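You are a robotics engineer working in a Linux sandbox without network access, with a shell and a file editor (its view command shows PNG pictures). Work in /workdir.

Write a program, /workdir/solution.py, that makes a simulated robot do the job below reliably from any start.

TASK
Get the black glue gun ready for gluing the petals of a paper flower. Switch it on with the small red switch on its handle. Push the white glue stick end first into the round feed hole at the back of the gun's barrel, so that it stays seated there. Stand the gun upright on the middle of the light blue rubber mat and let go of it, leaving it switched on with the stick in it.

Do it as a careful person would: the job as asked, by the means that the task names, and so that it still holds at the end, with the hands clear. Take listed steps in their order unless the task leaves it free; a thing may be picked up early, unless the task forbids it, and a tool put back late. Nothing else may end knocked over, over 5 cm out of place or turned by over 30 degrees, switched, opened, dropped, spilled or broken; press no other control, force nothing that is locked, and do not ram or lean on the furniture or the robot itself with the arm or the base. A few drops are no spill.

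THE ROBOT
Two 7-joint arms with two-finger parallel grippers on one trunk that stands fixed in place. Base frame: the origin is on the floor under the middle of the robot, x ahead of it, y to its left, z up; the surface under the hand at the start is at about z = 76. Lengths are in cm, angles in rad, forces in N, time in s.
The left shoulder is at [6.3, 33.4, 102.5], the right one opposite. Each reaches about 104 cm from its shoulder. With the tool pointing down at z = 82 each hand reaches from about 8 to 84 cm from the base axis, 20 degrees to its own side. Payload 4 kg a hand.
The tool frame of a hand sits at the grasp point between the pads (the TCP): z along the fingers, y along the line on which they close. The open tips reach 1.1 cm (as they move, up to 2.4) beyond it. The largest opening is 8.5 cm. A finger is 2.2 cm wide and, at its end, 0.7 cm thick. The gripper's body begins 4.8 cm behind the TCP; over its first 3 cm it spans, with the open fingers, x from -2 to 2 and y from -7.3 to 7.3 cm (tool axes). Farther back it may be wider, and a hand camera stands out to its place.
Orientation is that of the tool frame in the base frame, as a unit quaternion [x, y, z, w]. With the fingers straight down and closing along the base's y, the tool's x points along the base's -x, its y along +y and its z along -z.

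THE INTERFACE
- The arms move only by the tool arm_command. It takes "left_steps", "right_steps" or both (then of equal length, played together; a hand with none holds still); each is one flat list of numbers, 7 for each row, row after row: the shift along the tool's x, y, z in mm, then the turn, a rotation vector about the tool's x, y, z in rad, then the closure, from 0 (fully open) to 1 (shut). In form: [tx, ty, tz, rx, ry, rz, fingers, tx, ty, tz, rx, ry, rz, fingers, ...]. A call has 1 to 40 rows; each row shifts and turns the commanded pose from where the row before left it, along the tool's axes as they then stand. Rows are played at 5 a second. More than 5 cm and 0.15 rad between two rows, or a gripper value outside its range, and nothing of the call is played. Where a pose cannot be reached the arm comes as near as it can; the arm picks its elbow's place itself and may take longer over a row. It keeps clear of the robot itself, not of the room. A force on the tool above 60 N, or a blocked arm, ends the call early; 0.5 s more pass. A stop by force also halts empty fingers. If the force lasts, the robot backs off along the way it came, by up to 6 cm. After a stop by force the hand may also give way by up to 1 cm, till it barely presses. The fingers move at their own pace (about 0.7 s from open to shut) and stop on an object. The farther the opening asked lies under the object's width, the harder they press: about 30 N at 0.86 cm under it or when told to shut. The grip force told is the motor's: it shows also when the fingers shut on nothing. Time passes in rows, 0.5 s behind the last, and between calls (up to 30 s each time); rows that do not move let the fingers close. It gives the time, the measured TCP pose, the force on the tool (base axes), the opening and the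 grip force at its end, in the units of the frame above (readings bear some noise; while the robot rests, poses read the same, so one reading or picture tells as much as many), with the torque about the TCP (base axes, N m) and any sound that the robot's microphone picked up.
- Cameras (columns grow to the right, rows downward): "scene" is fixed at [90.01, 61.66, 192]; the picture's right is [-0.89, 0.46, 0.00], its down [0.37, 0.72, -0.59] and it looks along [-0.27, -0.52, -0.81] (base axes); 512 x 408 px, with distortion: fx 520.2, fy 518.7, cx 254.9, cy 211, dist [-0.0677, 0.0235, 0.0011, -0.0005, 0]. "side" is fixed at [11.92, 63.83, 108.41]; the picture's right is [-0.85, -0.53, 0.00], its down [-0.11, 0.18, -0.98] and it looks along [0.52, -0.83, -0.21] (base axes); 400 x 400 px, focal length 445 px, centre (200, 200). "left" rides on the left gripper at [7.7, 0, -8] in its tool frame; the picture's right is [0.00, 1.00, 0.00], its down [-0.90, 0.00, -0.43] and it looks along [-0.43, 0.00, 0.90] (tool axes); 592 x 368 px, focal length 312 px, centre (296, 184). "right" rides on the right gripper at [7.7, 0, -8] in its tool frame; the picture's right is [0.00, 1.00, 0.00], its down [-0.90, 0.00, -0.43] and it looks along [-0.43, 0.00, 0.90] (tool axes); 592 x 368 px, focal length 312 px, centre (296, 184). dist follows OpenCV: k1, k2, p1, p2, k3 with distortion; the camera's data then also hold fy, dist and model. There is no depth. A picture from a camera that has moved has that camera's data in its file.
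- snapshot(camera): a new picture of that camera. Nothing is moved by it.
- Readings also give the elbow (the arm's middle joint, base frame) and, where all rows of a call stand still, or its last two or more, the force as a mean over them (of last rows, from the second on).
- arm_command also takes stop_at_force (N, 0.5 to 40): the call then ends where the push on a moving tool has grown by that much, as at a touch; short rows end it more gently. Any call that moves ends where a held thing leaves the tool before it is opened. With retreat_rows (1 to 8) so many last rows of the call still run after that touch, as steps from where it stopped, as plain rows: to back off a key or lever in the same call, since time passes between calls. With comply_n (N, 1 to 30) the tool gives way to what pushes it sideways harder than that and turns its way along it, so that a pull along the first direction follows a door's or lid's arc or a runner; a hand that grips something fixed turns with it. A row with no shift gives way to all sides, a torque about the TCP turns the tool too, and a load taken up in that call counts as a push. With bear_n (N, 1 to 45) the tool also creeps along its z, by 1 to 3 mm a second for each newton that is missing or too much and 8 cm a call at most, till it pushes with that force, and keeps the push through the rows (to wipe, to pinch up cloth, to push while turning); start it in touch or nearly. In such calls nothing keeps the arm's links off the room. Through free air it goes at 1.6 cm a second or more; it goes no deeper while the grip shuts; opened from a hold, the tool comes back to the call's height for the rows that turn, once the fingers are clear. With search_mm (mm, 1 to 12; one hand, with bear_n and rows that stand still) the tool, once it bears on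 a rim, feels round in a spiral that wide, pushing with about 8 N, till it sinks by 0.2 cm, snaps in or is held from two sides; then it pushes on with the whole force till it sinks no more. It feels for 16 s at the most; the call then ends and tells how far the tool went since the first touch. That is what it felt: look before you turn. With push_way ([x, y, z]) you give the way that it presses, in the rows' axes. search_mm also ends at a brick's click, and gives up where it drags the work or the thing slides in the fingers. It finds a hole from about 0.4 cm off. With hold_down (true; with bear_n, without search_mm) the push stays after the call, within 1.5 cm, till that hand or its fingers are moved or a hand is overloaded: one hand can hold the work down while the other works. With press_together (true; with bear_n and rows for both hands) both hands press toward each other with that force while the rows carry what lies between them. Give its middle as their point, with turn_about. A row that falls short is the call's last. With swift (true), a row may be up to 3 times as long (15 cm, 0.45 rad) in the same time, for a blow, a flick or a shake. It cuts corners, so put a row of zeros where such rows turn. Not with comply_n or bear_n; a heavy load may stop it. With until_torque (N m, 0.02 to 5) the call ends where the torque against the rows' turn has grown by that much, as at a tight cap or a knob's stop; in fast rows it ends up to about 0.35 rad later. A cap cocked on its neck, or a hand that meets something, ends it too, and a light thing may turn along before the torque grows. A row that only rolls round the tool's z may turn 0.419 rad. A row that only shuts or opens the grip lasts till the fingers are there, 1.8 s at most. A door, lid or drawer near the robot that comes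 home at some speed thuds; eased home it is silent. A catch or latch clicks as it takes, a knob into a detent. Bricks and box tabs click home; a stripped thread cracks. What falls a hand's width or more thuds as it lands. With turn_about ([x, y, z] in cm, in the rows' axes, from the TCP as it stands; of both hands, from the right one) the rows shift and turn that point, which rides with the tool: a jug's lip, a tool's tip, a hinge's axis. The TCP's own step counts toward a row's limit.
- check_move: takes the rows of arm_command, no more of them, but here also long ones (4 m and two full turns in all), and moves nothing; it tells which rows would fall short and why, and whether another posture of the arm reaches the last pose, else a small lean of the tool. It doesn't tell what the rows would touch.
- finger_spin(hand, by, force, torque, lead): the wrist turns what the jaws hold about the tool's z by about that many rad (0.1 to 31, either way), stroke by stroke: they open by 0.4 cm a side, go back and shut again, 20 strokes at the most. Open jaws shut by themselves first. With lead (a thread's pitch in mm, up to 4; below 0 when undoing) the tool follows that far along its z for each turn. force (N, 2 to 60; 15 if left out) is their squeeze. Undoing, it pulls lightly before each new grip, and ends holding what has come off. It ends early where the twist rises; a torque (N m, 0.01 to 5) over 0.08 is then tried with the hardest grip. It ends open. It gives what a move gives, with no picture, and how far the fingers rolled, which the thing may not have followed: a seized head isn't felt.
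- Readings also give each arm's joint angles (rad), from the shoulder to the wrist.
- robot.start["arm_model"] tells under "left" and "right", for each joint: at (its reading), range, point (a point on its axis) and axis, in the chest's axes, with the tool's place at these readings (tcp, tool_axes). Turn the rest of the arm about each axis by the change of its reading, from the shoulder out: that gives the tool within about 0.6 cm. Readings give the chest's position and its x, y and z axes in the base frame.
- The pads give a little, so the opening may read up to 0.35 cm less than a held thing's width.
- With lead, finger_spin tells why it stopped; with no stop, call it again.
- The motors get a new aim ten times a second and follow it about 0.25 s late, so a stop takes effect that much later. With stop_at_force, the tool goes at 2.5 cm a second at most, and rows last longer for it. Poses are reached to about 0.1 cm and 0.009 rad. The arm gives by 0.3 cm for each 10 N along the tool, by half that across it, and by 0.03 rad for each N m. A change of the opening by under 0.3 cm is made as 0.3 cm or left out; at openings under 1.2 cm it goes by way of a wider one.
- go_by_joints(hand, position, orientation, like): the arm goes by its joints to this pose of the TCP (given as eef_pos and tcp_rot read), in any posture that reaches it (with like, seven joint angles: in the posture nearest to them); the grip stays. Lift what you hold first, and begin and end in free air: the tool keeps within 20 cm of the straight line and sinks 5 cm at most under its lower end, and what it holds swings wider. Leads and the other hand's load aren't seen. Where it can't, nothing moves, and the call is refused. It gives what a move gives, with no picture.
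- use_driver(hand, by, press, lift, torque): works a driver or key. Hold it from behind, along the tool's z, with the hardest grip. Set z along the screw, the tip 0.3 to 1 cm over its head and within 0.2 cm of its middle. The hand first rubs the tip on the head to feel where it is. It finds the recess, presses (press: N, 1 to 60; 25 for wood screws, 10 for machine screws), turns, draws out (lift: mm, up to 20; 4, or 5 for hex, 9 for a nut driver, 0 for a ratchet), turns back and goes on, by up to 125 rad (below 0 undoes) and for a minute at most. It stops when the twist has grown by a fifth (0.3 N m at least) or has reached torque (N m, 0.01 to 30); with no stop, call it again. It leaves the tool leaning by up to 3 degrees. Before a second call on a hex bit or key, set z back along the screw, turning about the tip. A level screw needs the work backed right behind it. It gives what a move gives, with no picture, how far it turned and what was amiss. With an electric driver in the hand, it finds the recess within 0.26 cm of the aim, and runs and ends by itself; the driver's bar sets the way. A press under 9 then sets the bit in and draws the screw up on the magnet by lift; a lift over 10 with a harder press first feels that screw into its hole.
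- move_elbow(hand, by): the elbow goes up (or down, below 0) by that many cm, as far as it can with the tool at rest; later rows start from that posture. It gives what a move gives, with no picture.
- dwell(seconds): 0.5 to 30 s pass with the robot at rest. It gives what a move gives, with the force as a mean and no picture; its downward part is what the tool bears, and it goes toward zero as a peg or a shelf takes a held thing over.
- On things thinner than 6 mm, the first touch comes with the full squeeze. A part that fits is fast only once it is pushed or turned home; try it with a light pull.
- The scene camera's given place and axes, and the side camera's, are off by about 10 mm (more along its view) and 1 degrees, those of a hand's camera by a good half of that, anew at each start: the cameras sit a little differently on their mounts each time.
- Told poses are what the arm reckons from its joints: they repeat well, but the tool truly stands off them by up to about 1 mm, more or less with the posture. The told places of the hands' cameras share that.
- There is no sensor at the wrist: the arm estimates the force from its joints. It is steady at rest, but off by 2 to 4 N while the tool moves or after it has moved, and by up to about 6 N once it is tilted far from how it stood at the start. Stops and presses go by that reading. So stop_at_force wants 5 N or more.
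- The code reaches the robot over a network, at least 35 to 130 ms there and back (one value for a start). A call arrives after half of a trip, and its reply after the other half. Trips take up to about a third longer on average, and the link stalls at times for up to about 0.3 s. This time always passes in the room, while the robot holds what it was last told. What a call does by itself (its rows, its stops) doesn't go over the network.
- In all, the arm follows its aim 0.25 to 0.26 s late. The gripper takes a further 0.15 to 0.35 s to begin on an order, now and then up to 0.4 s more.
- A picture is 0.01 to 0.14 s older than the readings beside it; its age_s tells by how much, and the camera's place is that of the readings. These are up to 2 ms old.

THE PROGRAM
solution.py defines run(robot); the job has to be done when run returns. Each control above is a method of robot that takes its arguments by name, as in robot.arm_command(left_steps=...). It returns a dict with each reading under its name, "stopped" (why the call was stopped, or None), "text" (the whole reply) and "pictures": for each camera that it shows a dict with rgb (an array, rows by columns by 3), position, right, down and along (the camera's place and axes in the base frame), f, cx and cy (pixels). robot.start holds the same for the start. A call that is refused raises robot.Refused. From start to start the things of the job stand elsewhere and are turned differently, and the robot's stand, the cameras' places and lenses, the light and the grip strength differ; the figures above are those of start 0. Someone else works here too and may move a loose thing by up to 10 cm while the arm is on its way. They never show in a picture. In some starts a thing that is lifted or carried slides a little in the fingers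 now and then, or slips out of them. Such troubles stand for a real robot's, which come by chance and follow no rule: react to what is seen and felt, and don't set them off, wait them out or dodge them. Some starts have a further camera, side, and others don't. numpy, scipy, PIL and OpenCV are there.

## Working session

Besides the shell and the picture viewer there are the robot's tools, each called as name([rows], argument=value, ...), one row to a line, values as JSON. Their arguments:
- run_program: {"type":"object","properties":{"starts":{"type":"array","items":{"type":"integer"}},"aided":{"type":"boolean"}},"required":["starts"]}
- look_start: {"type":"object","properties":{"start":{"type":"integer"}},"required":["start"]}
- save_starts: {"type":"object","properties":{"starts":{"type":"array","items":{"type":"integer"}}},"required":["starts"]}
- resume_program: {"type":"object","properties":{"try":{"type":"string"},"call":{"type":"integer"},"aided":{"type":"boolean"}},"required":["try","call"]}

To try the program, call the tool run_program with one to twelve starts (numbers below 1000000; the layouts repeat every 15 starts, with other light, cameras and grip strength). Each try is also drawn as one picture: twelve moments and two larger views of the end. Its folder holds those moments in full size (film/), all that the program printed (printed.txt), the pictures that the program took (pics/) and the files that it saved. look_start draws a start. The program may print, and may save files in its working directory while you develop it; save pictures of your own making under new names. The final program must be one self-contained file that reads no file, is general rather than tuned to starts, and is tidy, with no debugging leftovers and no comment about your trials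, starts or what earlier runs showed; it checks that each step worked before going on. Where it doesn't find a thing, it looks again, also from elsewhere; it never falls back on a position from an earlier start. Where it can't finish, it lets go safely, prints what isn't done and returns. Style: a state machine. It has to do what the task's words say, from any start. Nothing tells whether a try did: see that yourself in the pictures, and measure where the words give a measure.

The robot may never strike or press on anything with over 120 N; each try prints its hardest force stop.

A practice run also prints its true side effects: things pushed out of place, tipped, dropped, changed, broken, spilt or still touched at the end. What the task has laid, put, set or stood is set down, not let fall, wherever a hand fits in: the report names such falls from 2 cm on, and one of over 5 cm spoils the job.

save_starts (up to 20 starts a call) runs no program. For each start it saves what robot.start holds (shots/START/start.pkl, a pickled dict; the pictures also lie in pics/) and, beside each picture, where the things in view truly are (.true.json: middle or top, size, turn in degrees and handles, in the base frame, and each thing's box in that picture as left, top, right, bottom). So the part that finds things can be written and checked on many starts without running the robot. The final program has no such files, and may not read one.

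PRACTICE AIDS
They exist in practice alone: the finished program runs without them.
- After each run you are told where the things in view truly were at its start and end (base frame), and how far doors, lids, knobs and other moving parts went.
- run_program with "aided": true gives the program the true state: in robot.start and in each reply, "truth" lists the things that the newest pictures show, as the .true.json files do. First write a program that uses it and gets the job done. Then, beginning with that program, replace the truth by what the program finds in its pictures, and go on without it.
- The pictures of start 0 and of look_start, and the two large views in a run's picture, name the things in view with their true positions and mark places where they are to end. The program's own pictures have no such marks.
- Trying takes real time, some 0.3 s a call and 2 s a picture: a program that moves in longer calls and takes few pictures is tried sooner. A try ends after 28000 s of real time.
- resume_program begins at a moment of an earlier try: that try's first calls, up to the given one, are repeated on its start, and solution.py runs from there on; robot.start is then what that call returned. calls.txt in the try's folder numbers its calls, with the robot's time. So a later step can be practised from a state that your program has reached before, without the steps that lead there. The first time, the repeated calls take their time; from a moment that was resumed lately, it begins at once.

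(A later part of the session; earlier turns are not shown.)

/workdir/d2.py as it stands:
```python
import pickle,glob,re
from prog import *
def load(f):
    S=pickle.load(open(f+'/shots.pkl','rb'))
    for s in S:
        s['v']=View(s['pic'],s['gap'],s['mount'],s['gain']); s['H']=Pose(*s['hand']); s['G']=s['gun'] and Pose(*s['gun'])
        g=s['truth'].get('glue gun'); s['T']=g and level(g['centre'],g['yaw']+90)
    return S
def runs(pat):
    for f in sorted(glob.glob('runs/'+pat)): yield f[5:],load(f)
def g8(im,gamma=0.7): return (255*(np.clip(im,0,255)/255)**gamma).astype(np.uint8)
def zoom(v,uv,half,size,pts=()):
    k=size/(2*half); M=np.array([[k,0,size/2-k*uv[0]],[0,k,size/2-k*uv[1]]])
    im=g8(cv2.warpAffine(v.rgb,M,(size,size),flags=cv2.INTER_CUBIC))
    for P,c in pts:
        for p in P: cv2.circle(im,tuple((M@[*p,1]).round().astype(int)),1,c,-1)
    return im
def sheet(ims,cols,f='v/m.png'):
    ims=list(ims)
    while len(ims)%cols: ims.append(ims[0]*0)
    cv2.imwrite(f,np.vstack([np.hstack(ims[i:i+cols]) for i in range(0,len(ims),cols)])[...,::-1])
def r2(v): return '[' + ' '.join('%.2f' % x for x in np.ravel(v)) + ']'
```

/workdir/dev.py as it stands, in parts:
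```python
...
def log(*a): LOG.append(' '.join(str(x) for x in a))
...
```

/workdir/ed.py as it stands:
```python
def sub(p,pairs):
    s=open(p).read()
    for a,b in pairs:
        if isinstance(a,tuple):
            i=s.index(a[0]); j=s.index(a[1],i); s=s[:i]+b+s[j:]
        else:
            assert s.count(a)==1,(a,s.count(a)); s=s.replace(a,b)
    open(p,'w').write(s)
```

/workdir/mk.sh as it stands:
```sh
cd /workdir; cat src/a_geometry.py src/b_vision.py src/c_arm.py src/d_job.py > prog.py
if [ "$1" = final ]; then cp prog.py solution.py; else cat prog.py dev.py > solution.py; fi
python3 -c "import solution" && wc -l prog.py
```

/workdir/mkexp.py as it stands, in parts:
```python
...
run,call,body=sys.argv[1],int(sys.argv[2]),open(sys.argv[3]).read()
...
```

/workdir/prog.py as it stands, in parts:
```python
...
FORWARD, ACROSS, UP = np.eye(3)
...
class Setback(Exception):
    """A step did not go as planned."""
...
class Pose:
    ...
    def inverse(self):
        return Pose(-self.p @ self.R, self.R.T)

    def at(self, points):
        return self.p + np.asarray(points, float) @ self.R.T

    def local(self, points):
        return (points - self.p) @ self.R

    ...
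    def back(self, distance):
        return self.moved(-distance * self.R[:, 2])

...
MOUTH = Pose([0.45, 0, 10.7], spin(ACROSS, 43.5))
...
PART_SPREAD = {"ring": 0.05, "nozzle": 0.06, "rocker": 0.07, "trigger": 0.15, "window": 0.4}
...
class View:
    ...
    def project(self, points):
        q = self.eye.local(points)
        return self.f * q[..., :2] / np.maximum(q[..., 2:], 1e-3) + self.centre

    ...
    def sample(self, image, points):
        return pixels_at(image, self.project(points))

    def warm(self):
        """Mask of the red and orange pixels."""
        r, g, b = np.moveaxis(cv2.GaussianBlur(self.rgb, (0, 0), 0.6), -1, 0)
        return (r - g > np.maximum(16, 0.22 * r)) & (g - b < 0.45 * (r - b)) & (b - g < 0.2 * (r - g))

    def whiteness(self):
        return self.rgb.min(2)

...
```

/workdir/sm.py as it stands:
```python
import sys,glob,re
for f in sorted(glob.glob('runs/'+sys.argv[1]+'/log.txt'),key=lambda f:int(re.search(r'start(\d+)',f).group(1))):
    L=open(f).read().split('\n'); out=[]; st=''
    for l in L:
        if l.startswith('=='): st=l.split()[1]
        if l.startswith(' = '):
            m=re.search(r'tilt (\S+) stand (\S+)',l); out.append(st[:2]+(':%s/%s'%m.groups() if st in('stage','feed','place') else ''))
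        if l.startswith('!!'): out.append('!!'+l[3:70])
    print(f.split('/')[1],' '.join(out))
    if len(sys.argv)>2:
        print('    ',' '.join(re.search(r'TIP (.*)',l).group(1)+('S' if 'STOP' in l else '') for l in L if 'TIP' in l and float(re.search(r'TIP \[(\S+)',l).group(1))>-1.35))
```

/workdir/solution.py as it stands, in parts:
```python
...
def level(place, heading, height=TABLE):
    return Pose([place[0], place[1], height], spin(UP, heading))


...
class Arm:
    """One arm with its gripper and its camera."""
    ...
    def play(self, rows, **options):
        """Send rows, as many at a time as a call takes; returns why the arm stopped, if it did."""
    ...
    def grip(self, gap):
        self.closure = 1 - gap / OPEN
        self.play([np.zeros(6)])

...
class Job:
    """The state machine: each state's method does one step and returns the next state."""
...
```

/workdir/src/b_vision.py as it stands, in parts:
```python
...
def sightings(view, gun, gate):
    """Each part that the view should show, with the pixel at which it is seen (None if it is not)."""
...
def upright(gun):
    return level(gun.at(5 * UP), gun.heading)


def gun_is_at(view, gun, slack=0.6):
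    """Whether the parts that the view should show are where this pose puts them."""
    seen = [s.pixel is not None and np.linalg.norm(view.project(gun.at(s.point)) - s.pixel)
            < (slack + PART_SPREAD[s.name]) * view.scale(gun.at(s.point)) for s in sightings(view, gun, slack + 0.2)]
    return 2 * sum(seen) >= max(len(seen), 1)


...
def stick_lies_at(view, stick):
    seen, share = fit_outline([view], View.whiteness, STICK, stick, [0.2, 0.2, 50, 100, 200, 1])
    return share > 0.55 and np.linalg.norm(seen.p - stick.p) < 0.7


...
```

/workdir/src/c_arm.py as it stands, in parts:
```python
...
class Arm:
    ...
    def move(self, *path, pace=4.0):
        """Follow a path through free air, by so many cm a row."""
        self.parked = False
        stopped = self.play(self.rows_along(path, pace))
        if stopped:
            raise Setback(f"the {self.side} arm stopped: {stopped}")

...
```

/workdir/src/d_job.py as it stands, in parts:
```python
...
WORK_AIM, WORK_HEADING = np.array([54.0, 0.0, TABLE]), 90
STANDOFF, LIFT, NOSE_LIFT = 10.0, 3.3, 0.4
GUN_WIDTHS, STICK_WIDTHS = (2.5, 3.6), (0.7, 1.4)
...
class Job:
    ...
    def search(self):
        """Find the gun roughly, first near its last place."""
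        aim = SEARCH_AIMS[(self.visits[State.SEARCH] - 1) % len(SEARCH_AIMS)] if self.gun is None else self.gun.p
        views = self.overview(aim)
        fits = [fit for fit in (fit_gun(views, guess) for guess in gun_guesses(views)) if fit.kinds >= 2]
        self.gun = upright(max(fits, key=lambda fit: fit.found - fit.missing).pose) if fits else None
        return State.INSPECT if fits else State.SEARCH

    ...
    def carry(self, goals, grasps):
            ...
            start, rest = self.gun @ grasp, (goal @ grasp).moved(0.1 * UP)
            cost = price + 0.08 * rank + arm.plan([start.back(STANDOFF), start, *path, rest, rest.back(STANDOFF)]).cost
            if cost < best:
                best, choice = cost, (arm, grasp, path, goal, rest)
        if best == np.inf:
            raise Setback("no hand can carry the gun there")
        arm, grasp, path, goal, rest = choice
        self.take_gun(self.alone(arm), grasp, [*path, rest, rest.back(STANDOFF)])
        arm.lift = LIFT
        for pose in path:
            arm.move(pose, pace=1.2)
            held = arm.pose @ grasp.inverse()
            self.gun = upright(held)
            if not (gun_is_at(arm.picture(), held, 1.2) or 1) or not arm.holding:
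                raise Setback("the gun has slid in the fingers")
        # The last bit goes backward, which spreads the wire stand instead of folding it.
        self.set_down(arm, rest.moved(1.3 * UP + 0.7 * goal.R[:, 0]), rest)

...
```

run_program(starts=[102,103,105,107,108,109], aided=true)

```text
start 102: the program ran to its end; ended at 358 s after 191 calls; force stops 0; side effects: none; picture: runs/022_start102/film.png
truly, at the start (base frame, cm): hot glue stick middle [70.0, -8.0, 76.5], turned 0.0 degrees; glue gun's feed hole top [82.3, -18.8, 84.8], turned -77.0 degrees; glue gun middle [79.8, -19.3, 82.1], turned -77.0 degrees; silicone drip mat middle [67.6, 20.7, 76.1], turned 157.0 degrees
truly, at the end (base frame, cm): glue gun switch middle [67.2, 16.0, 79.7], turned to 12.0 degrees (shut -12.0, open 12.0); hot glue stick middle [67.7, 19.0, 88.1], turned 17.0 degrees; glue gun's feed hole top [66.6, 22.7, 84.9], turned 17.0 degrees; glue gun middle [67.5, 20.3, 82.2], turned 17.0 degrees; silicone drip mat middle [67.6, 20.7, 76.1], turned 157.0 degrees; bamboo skewer middle [50.0, 40.0, 76.1], turned -90.0 degrees; crepe petal middle [66.7, 38.2, 76.1], its own corners [[64.1, 37.0, 76.2], [68.1, 36.1, 76.2], [68.7, 39.7, 76.2], [64.6, 40.2, 76.1]], 100% lying open; crepe petal middle [67.8, 44.2, 76.2], its own corners [[65.8, 42.2, 76.2], [69.8, 42.8, 76.1], [69.1, 46.2, 76.1], [65.2, 45.3, 76.2]], 100% lying open; wire stand middle [65.7, 27.0, 76.7], turned to 3.2 degrees (shut 0.0, open 95.0); glue gun trigger middle [67.1, 22.0, 79.6], turned to -0.0 degrees (shut 0.0, open 18.0)
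truly, parts that move: glue gun switch turns from -12 (shut) to 12 (open) degrees: -12 at the start, -12 to 12 on the way, 12 at the end; glue gun trigger turns from 0 (shut) to 18 (open) degrees: -0 at the start, -0 to -0 on the way, -0 at the end; pliers handle turns from 0 (shut) to 24 (open) degrees: 12 at the start, 12 to 12 on the way, 12 at the end; wire stand turns from 0 (shut) to 95 (open) degrees: 0.8 at the start, 0.8 to 3.6 on the way, 3.2 at the end
pick: the stick is no longer where it was
The glue gun is on, loaded and standing on its mat.

start 103: the program ran to its end; ended at 314 s after 181 calls; force stops 0; side effects: none; picture: runs/022_start103/film.png
truly, at the start (base frame, cm): hot glue stick middle [70.0, 2.0, 76.5], turned 0.0 degrees; glue gun's feed hole top [72.5, -11.6, 84.8], turned 111.0 degrees; glue gun middle [74.8, -10.7, 82.1], turned 111.0 degrees; silicone drip mat middle [72.3, 23.3, 76.1], turned 112.0 degrees
truly, at the end (base frame, cm): glue gun switch middle [75.4, 19.8, 79.8], turned to 12.0 degrees (shut -12.0, open 12.0); hot glue stick middle [73.4, 22.6, 88.1], turned 72.0 degrees; glue gun's feed hole top [69.7, 23.7, 84.8], turned 69.0 degrees; glue gun middle [72.2, 22.8, 82.1], turned 69.0 degrees; silicone drip mat middle [72.3, 23.3, 76.1], turned 112.0 degrees; bamboo skewer middle [50.0, 50.0, 76.1], turned -90.0 degrees; crepe petal middle [66.7, 48.2, 76.1], its own corners [[64.1, 47.0, 76.2], [68.1, 46.1, 76.2], [68.7, 49.7, 76.2], [64.6, 50.2, 76.1]], 100% lying open; wire stand middle [65.7, 25.3, 76.6], turned to 2.0 degrees (shut 0.0, open 95.0)
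truly, parts that move: glue gun trigger turns from 0 (shut) to 18 (open) degrees: -0 at the start, -0 to -0 on the way, -0 at the end; wire stand turns from 0 (shut) to 95 (open) degrees: 0.7 at the start, 0.6 to 2.2 on the way, 2 at the end; pliers handle turns from 0 (shut) to 24 (open) degrees: 12 at the start, 12 to 12 on the way, 12 at the end; glue gun switch turns from -12 (shut) to 12 (open) degrees: -12 at the start, -12 to 12 on the way, 12 at the end
The glue gun is on, loaded and standing on its mat.

start 105: the program ran to its end; ended at 345 s after 181 calls; force stops 0; side effects: none; picture: runs/022_start105/film.png
truly, at the start (base frame, cm): hot glue stick middle [60.0, -8.0, 76.5], turned 0.0 degrees; glue gun's feed hole top [83.3, -14.6, 84.8], turned -64.0 degrees; glue gun middle [81.1, -15.7, 82.1], turned -64.0 degrees; silicone drip mat middle [56.3, 19.8, 76.1], turned 65.0 degrees; bamboo skewer middle [40.0, 40.0, 76.1], turned -90.0 degrees; crepe petal middle [56.7, 38.2, 76.1], its own corners [[54.1, 37.0, 76.2], [58.1, 36.1, 76.2], [58.7, 39.7, 76.2], [54.6, 40.2, 76.1]], 100% lying open
truly, at the end (base frame, cm): glue gun switch middle [56.3, 15.2, 79.8], turned to 12.0 degrees (shut -12.0, open 12.0); hot glue stick middle [57.2, 18.5, 88.1], turned 44.0 degrees; glue gun's feed hole top [55.7, 22.0, 84.9], turned 21.0 degrees; glue gun middle [56.5, 19.6, 82.2], turned 21.0 degrees; silicone drip mat middle [56.3, 19.8, 76.1], turned 65.0 degrees; bamboo skewer middle [40.0, 40.0, 76.1], turned -90.0 degrees; crepe petal middle [56.7, 38.2, 76.1], its own corners [[54.1, 37.0, 76.2], [58.1, 36.1, 76.2], [58.7, 39.7, 76.2], [54.6, 40.2, 76.1]], 100% lying open; crepe petal middle [57.8, 44.2, 76.2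], its own corners [[55.8, 42.2, 76.2], [59.8, 42.8, 76.1], [59.1, 46.2, 76.1], [55.2, 45.3, 76.2]], 100% lying open; wire stand middle [53.7, 26.0, 76.7], turned to 1.3 degrees (shut 0.0, open 95.0); crepe petal middle [55.4, 51.2, 76.1], its own corners [[54.1, 48.7, 76.2], [57.7, 50.4, 76.2], [56.0, 53.6, 76.2], [52.6, 51.5, 76.2]], 100% lying open; glue gun trigger middle [55.7, 21.2, 79.6], turned to -0.0 degrees (shut 0.0, open 18.0); glue gun cord middle [63.2, -33.1, 76.8]; crepe petal middle [59.2, 57.7, 76.1], its own corners [[56.7, 56.4, 76.2], [60.7, 55.8, 76.2], [61.1, 59.2, 76.2], [57.0, 59.5, 76.1]], 100% lying open; crepe petal middle [67.9, 37.8, 76.2], its own corners [[66.0, 35.7, 76.2], [70.0, 36.5, 76.1], [69.1, 39.9, 76.1], [65.2, 38.7, 76.2]], 100% lying open; crepe petal middle [66.3, 50.6, 76.1], its own corners [[64.1, 48.8, 76.2], [68.2, 48.9, 76.2], [67.8, 52.5, 76.2], [63.8, 52.0, 76.1]], 100% lying open; crepe petal middle [69.2, 44.4, 76.1], its own corners [[66.5, 43.6, 76.2], [70.3, 42.1, 76.2], [71.4, 45.6, 76.2], [67.4, 46.6, 76.2]], 100% lying open
truly, parts that move: glue gun switch turns from -12 (shut) to 12 (open) degrees: -12 at the start, -12 to 12 on the way, 12 at the end; glue gun trigger turns from 0 (shut) to 18 (open) degrees: -0 at the start, -0 to -0 on the way, -0 at the end; wire stand turns from 0 (shut) to 95 (open) degrees: 0.7 at the start, 0.5 to 1.3 on the way, 1.3 at the end; pliers handle turns from 0 (shut) to 24 (open) degrees: 12 at the start, 12 to 12 on the way, 12 at the end
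The glue gun is on, loaded and standing on its mat.

start 107: the program ran to its end; ended at 363 s after 215 calls; force stops 0; side effects: none; picture: runs/022_start107/film.png
truly, at the start (base frame, cm): glue gun switch middle [73.3, -9.3, 79.7], turned to -12.0 degrees (shut -12.0, open 12.0); hot glue stick middle [75.0, 2.0, 76.5], turned 0.0 degrees; glue gun's feed hole top [80.1, -9.8, 84.8], turned -80.0 degrees; glue gun middle [77.5, -10.2, 82.1], turned -80.0 degrees; silicone drip mat middle [71.5, 15.1, 76.1], turned 100.0 degrees
truly, at the end (base frame, cm): glue gun switch middle [74.6, 11.9, 79.8], turned to 12.0 degrees (shut -12.0, open 12.0); hot glue stick middle [73.3, 15.3, 88.2], turned -150.0 degrees; glue gun's feed hole top [69.8, 16.8, 84.9], turned 60.0 degrees; glue gun middle [71.9, 15.4, 82.2], turned 60.0 degrees; silicone drip mat middle [71.5, 15.1, 76.1], turned 100.0 degrees
truly, parts that move: glue gun switch turns from -12 (shut) to 12 (open) degrees: -12 at the start, -12 to 12 on the way, 12 at the end; glue gun trigger turns from 0 (shut) to 18 (open) degrees: -0 at the start, -0 to -0 on the way, -0 at the end; wire stand turns from 0 (shut) to 95 (open) degrees: 0.8 at the start, 0 to 0.8 on the way, -0 at the end; pliers handle turns from 0 (shut) to 24 (open) degrees: 12 at the start, 12 to 12 on the way, 12 at the end
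The glue gun is on, loaded and standing on its mat.

start 108: the program ran to its end; ended at 311 s after 178 calls; force stops 0; side effects: none; picture: runs/022_start108/film.png
truly, at the start (base frame, cm): hot glue stick middle [70.0, 2.0, 76.5], turned 0.0 degrees; glue gun's feed hole top [89.0, -7.9, 84.8], turned -98.0 degrees; glue gun middle [86.4, -7.5, 82.1], turned -98.0 degrees; silicone drip mat middle [71.7, 17.6, 76.1], turned 107.0 degrees
truly, at the end (base frame, cm): glue gun switch middle [74.5, 14.2, 79.8], turned to 12.0 degrees (shut -12.0, open 12.0); hot glue stick middle [72.8, 17.2, 88.1], turned 67.0 degrees; glue gun's feed hole top [69.2, 18.6, 84.8], turned 64.0 degrees; glue gun middle [71.5, 17.5, 82.1], turned 64.0 degrees; silicone drip mat middle [71.7, 17.6, 76.1], turned 107.0 degrees; crepe petal middle [66.7, 48.2, 76.1], its own corners [[64.1, 47.0, 76.2], [68.1, 46.1, 76.2], [68.7, 49.7, 76.2], [64.6, 50.2, 76.1]], 100% lying open
truly, parts that move: glue gun switch turns from -12 (shut) to 12 (open) degrees: -12 at the start, -12 to 12 on the way, 12 at the end; glue gun trigger turns from 0 (shut) to 18 (open) degrees: -0 at the start, -0 to -0 on the way, -0 at the end; pliers handle turns from 0 (shut) to 24 (open) degrees: 12 at the start, 4.7 to 12 on the way, 4.7 at the end; wire stand turns from 0 (shut) to 95 (open) degrees: 0.8 at the start, 0 to 1 on the way, -0 at the end
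The glue gun is on, loaded and standing on its mat.

start 109: the program ran to its end; ended at 340 s after 180 calls; force stops 0; side effects: none; picture: runs/022_start109/film.png
truly, at the start (base frame, cm): hot glue stick middle [60.0, 2.0, 76.5], turned 0.0 degrees; glue gun's feed hole top [66.8, -12.5, 84.8], turned -82.0 degrees; glue gun middle [64.2, -12.9, 82.1], turned -82.0 degrees; silicone drip mat middle [61.2, 17.2, 76.1], turned -30.0 degrees; glue gun trigger middle [66.0, -12.7, 79.5], turned to -0.0 degrees (shut 0.0, open 18.0); glue gun cord middle [60.1, -36.0, 76.8]
truly, at the end (base frame, cm): glue gun switch middle [59.1, 12.9, 79.8], turned to 12.0 degrees (shut -12.0, open 12.0); hot glue stick middle [60.4, 15.8, 88.1], turned 25.0 degrees; glue gun's feed hole top [60.5, 19.6, 84.8], turned 2.0 degrees; glue gun middle [60.6, 17.1, 82.1], turned 2.0 degrees; silicone drip mat middle [61.2, 17.2, 76.1], turned -30.0 degrees; bamboo skewer middle [40.0, 50.0, 76.1], turned -90.0 degrees; crepe petal middle [56.7, 48.2, 76.1], its own corners [[54.1, 47.0, 76.2], [58.1, 46.1, 76.2], [58.7, 49.7, 76.2], [54.6, 50.2, 76.1]], 100% lying open; crepe petal middle [57.8, 54.2, 76.2], its own corners [[55.8, 52.2, 76.2], [59.8, 52.8, 76.1], [59.1, 56.2, 76.1], [55.2, 55.3, 76.2]], 100% lying open; wire stand middle [60.3, 24.0, 76.6], turned to -0.0 degrees (shut 0.0, open 95.0); glue gun trigger middle [60.5, 18.8, 79.5], turned to -0.0 degrees (shut 0.0, open 18.0); crepe petal middle [55.4, 61.2, 76.1], its own corners [[54.1, 58.7, 76.2], [57.7, 60.4, 76.2], [56.1, 63.6, 76.2], [52.6, 61.5, 76.2]], 100% lying open; glue gun cord middle [67.1, -30.3, 76.8]; crepe petal middle [67.9, 47.8, 76.2], its own corners [[66.0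, 45.7, 76.2], [70.0, 46.5, 76.1], [69.1, 49.9, 76.1], [65.3, 48.7, 76.2]], 100% lying open
truly, parts that move: glue gun trigger turns from 0 (shut) to 18 (open) degrees: -0 at the start, -0 to -0 on the way, -0 at the end; glue gun switch turns from -12 (shut) to 12 (open) degrees: -12 at the start, -12 to 12 on the way, 12 at the end; wire stand turns from 0 (shut) to 95 (open) degrees: 0.8 at the start, -0 to 0.8 on the way, -0 at the end; pliers handle turns from 0 (shut) to 24 (open) degrees: 12 at the start, 8.5 to 12 on the way, 8.5 at the end
The glue gun is on, loaded and standing on its mat.
```

```bash
cd /workdir; python3 sm.py '022*' 1 | cut -c1-600; cat > gi.py <<'E'
import sys,glob,re
for f in sorted(glob.glob('runs/'+sys.argv[1]+'/log.txt')):
    st='';out=[]
    for l in open(f):
        if l.startswith('=='):
            st=l.split()[1]
            if st in('stage','place'): out.append('\n  '+st)
        if 'gun_is_at' in l and st in('stage','place'):
            out.append(('' if 'True' in l else '!')+','.join(a[0]+(b if b!='False' else '-') for a,b in re.findall(r"\('(\w+)', ([\w.]+)\)",l.replace('rocker','kocker'))).replace('0.','.'))
    print(f.split('/')[1],*out)
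E
python3 gi.py '022*'
```

```text
022_start102 su se in st:1/0.8 in sw in !! pick Setback('the stick is no longer where it was') pi re in pi ho fe:1/3.3 in ch pl:3/3.2 in ch re
     [-0.99 0.05 -0.14] [1.27 -0.01 -0.06] [3.12 -0.01 -0.02]
022_start103 su se in st:1/2.1 in sw in pi ho fe:1/1.8 in ch pl:0/1.6 in ch re
     [-1.01 0.00 -0.10] [1.38 -0.06 -0.06] [3.01 -0.09 -0.01]
022_start105 su se in st:1/1.3 in sw in pi ho fe:1/1.0 in ch pl:3/1.3 in ch re
     [-1.01 0.12 -0.04] [1.30 -0.07 -0.01] [2.97 -0.10 -0.05]
022_start107 su se in st:1/0.8 in sw in pi st:1/0.2 in pi ho fe:1/-0.0 in ch pl:3/0.0 in ch re
     [-1.31 0.04 -0.00] [-0.97 0.06 0.01] [-0.03 -0.03 -0.02]S [-1.32 0.01 0.00] [-1.00 0.05 0.03] [1.28 -0.01 0.10] [2.72 -0.03 0.16]S
022_start108 su se in st:1/0.2 in sw in pi ho fe:1/0.0 in ch pl:0/-0.0 in ch re
     [-1.01 -0.12 -0.02] [1.24 0.02 -0.03] [2.74 -0.10 -0.08]S [2.49 -0.03 0.55]S
022_start109 su se in st:1/0.8 in sw in pi ho fe:1/-0.0 in ch pl:0/-0.0 in ch re
     [-0.92 -0.04 -0.01] [1.21 -0.03 0.12] [2.94 -0.06 0.04]
022_start102 
  stage r.25,k.2 ! ! ! ! ! ! ! ! 
  place n.25 n.45 n.41 n.41 n.37 n.42 n.42
022_start103 
  stage n.17 n.23 n.26 n.27 n.29 n.31 n.27 n.31 n.27 
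  place n.04,k- ! ! ! ! ! ! !
022_start105 
  stage r.06,k.35 r.05 r.07 r.08 r.09 r.04 r.08 r.03 r.02 
  place n.17 n.41 n.16 n.29 n.42 n.36 n.38
022_start107 
  stage r.18,k.36 ! r.71 ! ! ! ! ! 
  stage r.23,k.47 ! ! ! 
  place n.1,k- ! ! ! ! ! ! !
022_start108 
  stage r.29,k.13 ! ! ! ! ! ! ! ! 
  place n.17,k- !k1.66 !k1.75 !k1.68 !k1.66 !k1.89 !k1.86
022_start109 
  stage r.16,k.25 ! ! ! ! ! ! 
  place n.24 n.21 n.3 n.44 n.38 n.37 n.46 n.46 n.5 n.47
```

```bash
cd /workdir && awk '/^== pick/{n++} n==1' runs/022_start102/log.txt | head -14 | cut -c1-170;  awk '/^== pick/{n++} n==1' runs/022_start107/log.txt | head -8 | cut -c1-220; cat > t_m.py <<'E'
from d2 import *
ims=[]
for st,state in ((102,'stage'),(103,'stage'),(107,'stage'),(102,'place'),(103,'place'),(108,'place')):
    S=load('runs/022_start%d'%st)
    F=[s for s in S if s['state']==state]
    for s in (F[1],F[5]): ims.append(cv2.resize(g8(s['v'].rgb),(400,249),interpolation=cv2.INTER_AREA))
S=load('runs/022_start102'); F=[s for s in S if s['state']=='pick']
for s in F[:4]: ims.append(cv2.resize(g8(s['v'].rgb),(400,249),interpolation=cv2.INTER_AREA))
sheet(ims,4)
E
python3 t_m.py
```

```text
== pick call 89 t 139
   #90 142.4 r n6  [65.84 -9.53 99.00] F [1.7, -2.1, 1.0] gap 8.51 
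   #91 snap 34 right
  . find_stick [69.90 -7.90 90.00]
   #92 144.4 r n1  [65.85 -9.58 99.01] F [1.6, -2.1, 1.0] gap 4.05 
   #93 145.7 r n3  [63.07 -10.72 106.95] F [1.0, -2.5, -1.5] gap 4.05 
   #94 158.4 r JOINTS  [65.86 -15.12 106.94] F [2.0, -3.0, 1.3] gap 4.05 
   #95 160.6 r n8  [69.92 -15.14 85.26] F [4.0, -2.4, 1.3] gap 4.05 
   #96 snap 35 right
  . fit_outline whiteness share 0.59 shift [0.76 0.13 0.00] turn [0.00 0.00 0.17] at [69.77 -7.14 76.55]
!!  pick Setback('the stick is no longer where it was')
 = cpu 0.6 gun ('[54.02 0.18]', 90) err [0.08 0.28 -0.00] [0.00 0.00 0.56] tilt 1 stand 3.6 on True loaded False stick [69.90 -7.90 90.00] mat [67.60 20.80 68.00]
== recover call 96 t 161
   #97 162.0 r n1  [69.88 -15.13 85.21] F [3.2, -1.8, 2.5] gap 6.51 
== pick call 87 t 137
   #88 139.9 r n6  [64.99 -2.76 100.74] F [-2.0, 0.6, -0.5] gap 8.53 
   #89 snap 33 right
  . find_stick None
   #90 142.0 r n7  [54.56 7.35 108.17] F [-0.2, -0.2, -0.2] gap 8.53 
   #91 snap 34 right
   #92 143.5 r n4  [56.97 2.06 107.67] F [0.0, 0.6, -1.4] gap 8.53 
   #93 snap 35 right
```

View /workdir/v/m.png

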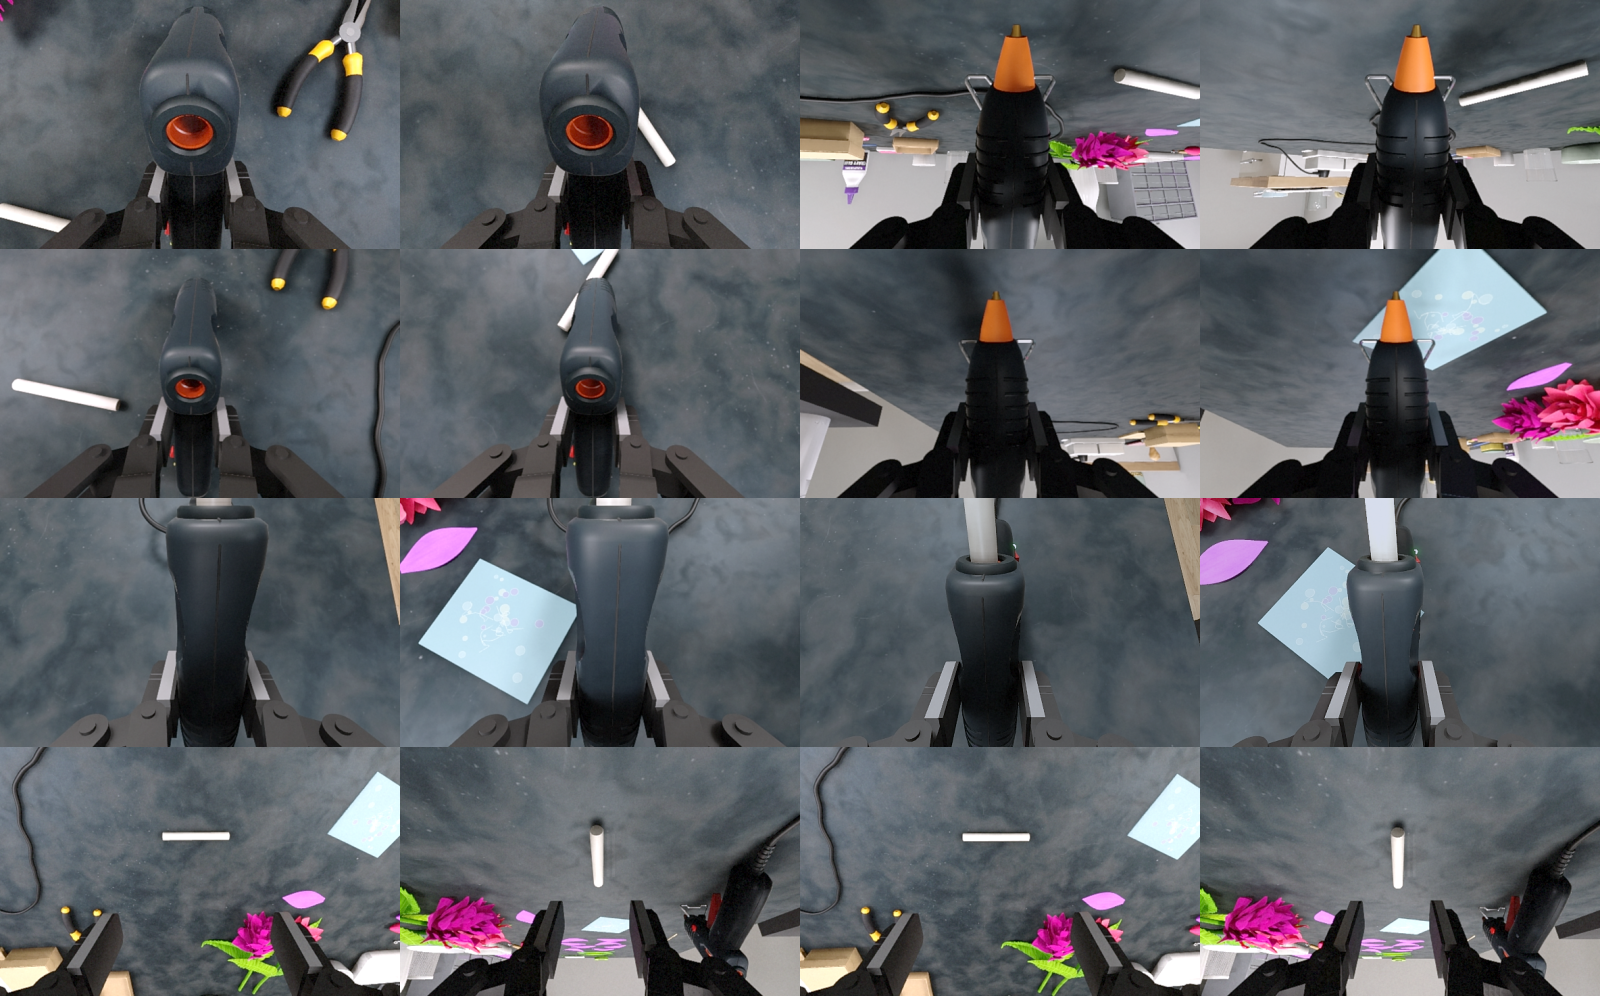

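```bash
cd /workdir && cat > t_m.py <<'E'
from d2 import *
import sys
AX=MOUTH.at(np.arange(-3,14.1,0.25)[:,None]*FORWARD)
for name,S in runs(sys.argv[1]):
    for state in ('stage','place'):
        grasp=None
        for i,s in enumerate(S):
            if s['state']!=state: grasp=None; continue
            if s['gap']>5:
                grasp=s['G'].inverse()@s['H'].back(-10); print(name,state,'slope %.0f'%np.degrees(np.arctan2(-grasp.R[2,2],grasp.R[0,2])),'roll %.0f'%grasp.R[1,1]); k=0; continue
            k+=1
            if k not in (1,2,4,6): continue
            v=s['v']; held=s['H']@grasp.inverse(); P=held.at(AX); px=v.project(P)
            ins=(np.abs(px-v.centre)<v.centre).all(1)
            w=v.sample(np.float32(v.warm()),P[None])[0]>.5; wh=v.sample(v.whiteness(),P[None])[0]
            t=s['truth']['glue gun']
            print('  ',''.join(' ' if not a else 'R' if b else '.' if c<70 else str(min(9,int(c/20))) for a,b,c in zip(ins,w,wh)),'%.2f'%s['gap'],'drop %.1f tilt %d'%(held.p[2]+6.1-t['centre'][2],t['tilt']))
E
python3 t_m.py '022*'
```

```text
022_start102 stage slope 60 roll -1
      ..........RRRRRRR.........334443.................................. 2.92 drop 0.2 tilt 4
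      ..........RRRRRRR.........333343.................................. 2.92 drop 0.2 tilt 3
      ..........RRRRRRR..3.......334443................................. 2.92 drop 0.2 tilt 3
      ...........RRRRRR...4.........3454..............................33 2.92 drop 0.2 tilt 3
022_start102 place slope 130 roll -1
                         .......................................RRRRRRR. 3.08 drop -0.2 tilt 1
                          ......................................RRRRRRRR 3.08 drop -0.1 tilt 1
                          ......................................RRRRRRRR 3.08 drop -0.1 tilt 1
                          ......................................RRRRRRRR 3.08 drop -0.1 tilt 1
022_start103 stage slope 140 roll -1
                      ..........................................RRRRRRRR 3.08 drop -0.2 tilt 1
                      ..........................................RRRRRRRR 3.08 drop -0.2 tilt 0
                     ...........................................RRRRRRRR 3.08 drop -0.2 tilt 0
                      ..........................................RRRRRRRR 3.08 drop -0.2 tilt 1
022_start103 place slope 130 roll 1
              5.4................................................        3.08 drop -0.1 tilt 1
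              9.4................................................        3.08 drop -0.0 tilt 1
              9.333..............................................        3.08 drop -0.1 tilt 1
              9.4.3...............................................       3.08 drop -0.0 tilt 1
022_start105 stage slope 60 roll -1
    ..........RRRRR............3........................................ 2.91 drop 0.0 tilt 0
    .........RRRRRR............333...................................... 2.91 drop 0.1 tilt 1
    ..........RRRRR..............3...................................... 2.91 drop 0.1 tilt 1
    .........RRRRRR..33.........3443.................................... 2.91 drop 0.0 tilt 1
022_start105 place slope 130 roll -1
                      ............................................RRRRRR 3.07 drop 0.1 tilt 1
                      ............................................RRRRRR 3.07 drop 0.1 tilt 1
                      ...........................................RRRRRRR 3.07 drop 0.5 tilt 6
                      ...........................................RRRRRRR 3.07 drop 0.5 tilt 5
022_start107 stage slope 60 roll -1
   ...........RRR......3................................................ 2.61 drop 3.4 tilt 1
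   ...........RRR......4................................................ 2.61 drop 3.5 tilt 1
   ...........RRRR.3...34...................................4........... 2.61 drop 3.5 tilt 1
   ...........RR.R.3....54..................................3999994..3.. 2.61 drop 3.5 tilt 1
022_start107 stage slope 60 roll -1
   ...........RRR.....34........35653................................... 2.93 drop -0.0 tilt 1
   ...........RRRR....34........35653................................... 2.93 drop -0.0 tilt 1
022_start107 place slope 130 roll 1
              6....................................................      3.07 drop 0.1 tilt 1
              9...................................................       3.07 drop 0.2 tilt 1
              9..43...............................................       3.07 drop 0.1 tilt 1
              9..33................................................      3.07 drop 0.2 tilt 1
022_start108 stage slope 60 roll -1
      ..........RRRRR............3...................................... 2.90 drop -0.3 tilt 1
      ..........RRRRR..3........3....................................... 2.90 drop -0.3 tilt 1
      ..........RRRRRR..........33...................................... 2.90 drop -0.3 tilt 0
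      ..........RRRRRR.........343443................................... 2.90 drop -0.2 tilt 0
022_start108 place slope 130 roll 1
             8877775..3.....................................             3.04 drop 2.3 tilt 2
             9999997..4.....................................             3.04 drop 2.3 tilt 1
             9999998..3.....................................             3.04 drop 2.4 tilt 2
             9999988........................................             3.04 drop 2.5 tilt 4
022_start109 stage slope 60 roll -1
        ......RRRRR.4.......444......................................... 2.92 drop 0.2 tilt 1
        .......RRRR.........343......................................... 2.92 drop 0.2 tilt 1
        .......RRR.3..44................................3333344333333333 2.65 drop 3.6 tilt 1
        .......RR......43.................................33333333334444 2.60 drop 3.6 tilt 1
022_start109 place slope 130 roll -1
                          .......................................RRRRRRR 3.08 drop 0.5 tilt 5
                           ......................................RRRRRRR 3.08 drop 0.6 tilt 6
                           55544443.............................RRRRRRRR 3.08 drop 1.0 tilt 10
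                          55544343..............................RRRRRRRR 3.08 drop 0.9 tilt 10
```

```bash
cd /workdir && cat > gp.py <<'E'
import sys,glob,re
for f in sorted(glob.glob('runs/'+sys.argv[1]+'/log.txt')):
    st='';out=[];cur=[]
    for l in open(f):
        if l.startswith('=='): st=l.split()[1]; cur=[]
        m=re.search(r'\] F .* gap (\S+)',l)
        if m and st in('stage','place'):
            g=float(m.group(1)); z=float(re.search(r'\[\S+ \S+ (\S+)\]',l).group(1))
            if g<3.3: cur.append((g,z,'STOP' in l))
        if l.startswith(' = ') and cur:
            e=re.search(r'err (\[.*?\])',l)
            out.append('%s %.2f>%.2f/%.2f dz%.1f%s'%(st[:2],cur[0][0],min(c[0] for c in cur),max(c[0] for c in cur),cur[-1][1]-cur[0][1],'S' if cur[-1][2] else ''))
    print(f.split('/')[1],*out,sep=' | ')
E
python3 gp.py '01[4578]*'; python3 gp.py '022*'
```

```text
014_start0 | st 2.93>2.93/2.93 dz0.8S | pl 3.08>3.08/3.08 dz2.3S
014_start2 | st 2.92>2.92/2.92 dz0.1 | pl 3.09>3.09/3.09 dz0.3
015_start1 | st 2.93>2.93/2.93 dz0.3 | pl 3.08>3.08/3.08 dz0.4
015_start10 | st 2.92>2.92/2.92 dz0.2 | pl 3.08>3.08/3.08 dz0.4
015_start11 | st 2.93>2.93/2.93 dz0.2 | pl 3.08>3.08/3.08 dz0.3 | pl 3.08>3.08/3.08 dz0.4
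015_start13 | st 3.07>3.07/3.07 dz0.0 | pl 3.07>3.07/3.07 dz0.3
015_start14 | st 3.08>3.08/3.08 dz0.1 | pl 3.08>3.08/3.08 dz0.4
015_start3 | st 2.93>2.93/2.93 dz0.8S | pl 3.08>3.08/3.08 dz0.4S
015_start4 | st 2.92>2.92/2.92 dz0.2 | pl 3.08>3.08/3.08 dz0.2
015_start5 | st 2.92>2.92/2.92 dz0.2 | pl 3.08>3.08/3.08 dz0.3
015_start6 | st 3.08>3.08/3.08 dz0.5S | pl 3.08>3.08/3.08 dz0.4
015_start7 | st 2.92>2.92/2.92 dz0.2 | pl 3.08>3.04/3.08 dz2.4S | pl 3.08>2.68/3.08 dz4.1S
015_start8 | st 3.08>3.08/3.08 dz0.1 | pl 3.08>3.08/3.08 dz0.4
015_start9 | st 2.91>2.91/2.91 dz0.0S | pl 3.07>3.07/3.07 dz0.4
017_start31 | st 2.92>2.92/2.92 dz0.0 | pl 3.08>3.08/3.08 dz0.4
017_start37 | st 2.88>2.88/2.88 dz0.2 | pl 3.08>3.08/3.08 dz0.2
017_start38 | st 3.09>3.09/3.09 dz0.5S | pl 3.09>3.09/3.09 dz0.5
017_start41 | st 2.92>2.92/2.92 dz0.1 | pl 3.08>3.08/3.08 dz0.4 | pl 3.08>3.08/3.08 dz0.4 | pl 3.08>3.08/3.08 dz0.4
018_start100 | st 2.91>2.91/2.91 dz0.0 | pl 3.09>3.09/3.09 dz0.4
018_start101 | st 2.93>2.93/2.93 dz0.2 | pl 3.07>3.07/3.07 dz0.5
018_start102 | st 2.92>2.92/2.92 dz0.7S | pl 3.08>0.00/3.08 dz4.0S | pl 3.08>3.08/3.08 dz0.4
018_start103 | st 3.08>3.08/3.08 dz0.2 | pl 3.08>3.08/3.08 dz0.3
018_start104 | st 3.07>3.07/3.07 dz0.1 | pl 3.07>3.07/3.07 dz0.4
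018_start105 | st 2.91>2.91/2.91 dz0.2 | pl 3.07>0.00/3.07 dz4.0S | pl 3.07>3.07/3.07 dz0.4
018_start106 | st 2.92>2.92/2.92 dz0.1 | pl 3.10>3.10/3.10 dz0.3
018_start107 | st 2.93>2.93/2.93 dz0.2 | pl 3.07>0.00/3.07 dz4.5 | pl 3.04>3.04/3.04 dz0.4
018_start108 | st 2.90>2.90/2.90 dz0.1 | pl 3.08>0.00/3.08 dz4.0S | pl 3.08>3.08/3.08 dz0.4
018_start109 | st 2.92>2.92/2.92 dz0.1 | pl 3.08>3.08/3.08 dz1.0S
018_start110 | st 2.92>2.92/2.92 dz0.1 | pl 3.08>3.08/3.08 dz0.3
018_start111 | st 3.08>3.08/3.08 dz0.1 | pl 3.08>3.08/3.08 dz0.3
022_start102 | st 2.88>2.88/2.92 dz0.6S | pl 3.08>3.08/3.08 dz0.4
022_start103 | st 3.08>3.08/3.08 dz0.2 | pl 3.08>3.08/3.08 dz0.3
022_start105 | st 2.91>2.91/2.91 dz0.1 | pl 3.07>3.07/3.07 dz0.3
022_start107 | st 2.93>2.61/2.93 dz3.5S | st 2.93>2.93/2.93 dz0.0 | pl 3.07>3.07/3.07 dz0.2
022_start108 | st 2.90>2.90/2.90 dz0.2 | pl 3.08>3.04/3.08 dz2.5S
022_start109 | st 2.92>2.60/2.92 dz3.4S | pl 3.08>3.08/3.08 dz0.3
```

```bash
cd /workdir && python3 - <<'E'
from ed import sub
sub('src/b_vision.py',[
('def gun_is_at(view, gun, slack=0.6):','def gun_is_at(view, gun):'),
('(slack + PART_SPREAD[s.name])','(0.6 + PART_SPREAD[s.name])'),('sightings(view, gun, slack + 0.2)','sightings(view, gun, 0.8)'),
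('''    return share > 0.55 and np.linalg.norm(seen.p - stick.p) < 0.7''','''    return share > 0.45 and (np.abs(stick.local(seen.p)) < [1.3, 0.7, 0.7]).all()'''),
])
sub('src/d_job.py',[
('10.0, 3.3, 0.4','10.0, 3.5, 0.4'),
(('''        arm.lift = LIFT
''','''        # The last bit'''),'''        arm.lift, width = LIFT, arm.gap
        for pose in path:
            arm.move(pose, pace=1.2)
            self.gun, width = upright(arm.pose @ grasp.inverse()), max(width, arm.gap)
            # The gun's back is narrower than its sides, so a slide shows in the opening.
            if arm.gap < width - 0.025:
                raise Setback("the gun has slid in the fingers")
'''),
])
E
sh mk.sh; for d in runs/018* runs/022*; do echo $d $(grep -E "find_stick" $d/log.txt | cut -c16- | tr '\n' ' '); done
```

```text
1127 prog.py
runs/018_start100 [70.43 -8.30 89.08] [70.25 -8.00 88.15]
runs/018_start101 [70.12 2.00 88.57] [70.07 2.15 -90.00]
runs/018_start102 [70.00 -7.90 90.00] [69.88 -7.95 -89.36] [69.99 -7.75 -89.06]
runs/018_start103 [69.95 1.85 90.00] [70.10 1.85 90.00]
runs/018_start104 [75.19 -3.00 89.33] [74.99 -2.90 90.00]
runs/018_start105 [60.05 -8.15 90.00] [60.00 -8.15 -90.00]
runs/018_start106 [75.30 -3.20 89.40] [75.30 -3.10 90.00]
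runs/018_start107 [75.20 2.05 90.00] [75.05 2.20 90.00]
runs/018_start108 [70.10 2.00 -89.42] [70.15 2.15 90.00]
runs/018_start109 [60.05 2.00 90.00] [60.00 2.00 90.00] [60.53 1.76 -71.33]
runs/018_start110 [55.00 -12.95 -90.00] [54.95 -13.00 90.00]
runs/018_start111 [75.25 -8.00 90.00] [75.05 -8.00 90.00]
runs/022_start102 [70.00 -7.90 -90.00] [69.90 -7.90 90.00] [69.93 -7.90 -89.26]
runs/022_start103 [70.00 1.95 90.00] [70.00 1.95 90.00]
runs/022_start105 [59.95 -8.10 90.00] [60.10 -8.15 90.00]
runs/022_start107 [75.15 2.05 90.00] None [64.56 9.20 -11.63] [64.51 9.20 -11.74] [64.54 9.17 -10.98]
runs/022_start108 [70.15 2.10 -90.00] [70.15 2.05 90.00]
runs/022_start109 [60.10 1.95 90.00] [60.05 2.05 90.00]
```

```bash
cd /workdir && cat > faults.py <<'E'

# ================= fault injection (dev only) =================
_run = run
def run(robot):
    rng = np.random.default_rng(int(robot.start['pictures']['scene']['rgb'].sum()))
    todo = {k for k in FAULTS if rng.random() < FAULTS[k]}
    log('FAULTS', sorted(todo)); print('FAULTS', sorted(todo))
    def due(k):
        if k in todo: todo.discard(k); log('!!  FAULT', k); return True
    def off(p, lo=2, hi=10, turn=25):
        a = rng.uniform(0, 6.28); d = rng.uniform(lo, hi)
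        return level(p.p + [d * np.cos(a), d * np.sin(a), 0], p.heading + rng.uniform(-turn, turn), p.p[2])
    def before(name, f):
        g = getattr(Job, name)
        def h(self, *a, **k): f(self); return g(self, *a, **k)
        setattr(Job, name, h)
    def gun_off(k):
        def f(self):
            if due(k): self.gun = off(self.gun, turn=15)
        return f
    before('stage', gun_off('gun1')); before('switch', gun_off('gun2')); before('hold', gun_off('gun3'))
    def f(self):
        if due('mat'): self.mat = off(self.mat)
        elif due('gun4'): self.gun = off(self.gun, turn=15)
    before('place', f)
    loc = Job.locate
    def locate(self, arm, find, last, name):
        if last is not None and due('last_' + name): last = off(last, 8, 10, 40)
        r = loc(self, arm, find, last, name)
        return off(r) if name == 'stick' and CUR['state'] == 'pick' and due('stick') else r
    Job.locate = locate
    move = Arm.move
    def slack(arm):
        c = arm.closure; arm.grip(arm.gap + 0.5); arm.closure = c; arm.play([np.zeros(6)])
    def mv(arm, *path, **k):
        st = CUR['state']
        if arm.holding and st == 'pick' and due('drop_stick'):
            n = int(rng.integers(1, 3)); move(arm, *path[:n], **k); slack(arm); path = path[n:]
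        move(arm, *path, **k)
        if arm.holding and st == 'feed' and arm.side == 'right' and rng.random() < 0.4 and due('drop_stick2'): slack(arm)
        if arm.holding and st in ('stage', 'place') and rng.random() < 0.4 and due('drop_' + st): slack(arm)
    Arm.move = mv
    _run(robot)
E
cat > mkf.sh <<'E'
cd /workdir; sh mk.sh; echo "FAULTS = dict($1)" >> solution.py; cat faults.py >> solution.py; python3 -c "import solution"
E
sh mkf.sh "gun1=.3,gun2=.3,gun3=.3,gun4=.3,mat=.4,last_mat=.3,last_stick=.3,stick=.3,drop_stick=.5,drop_stick2=.4,drop_stage=.5,drop_place=.5"
```

```text
1127 prog.py
```

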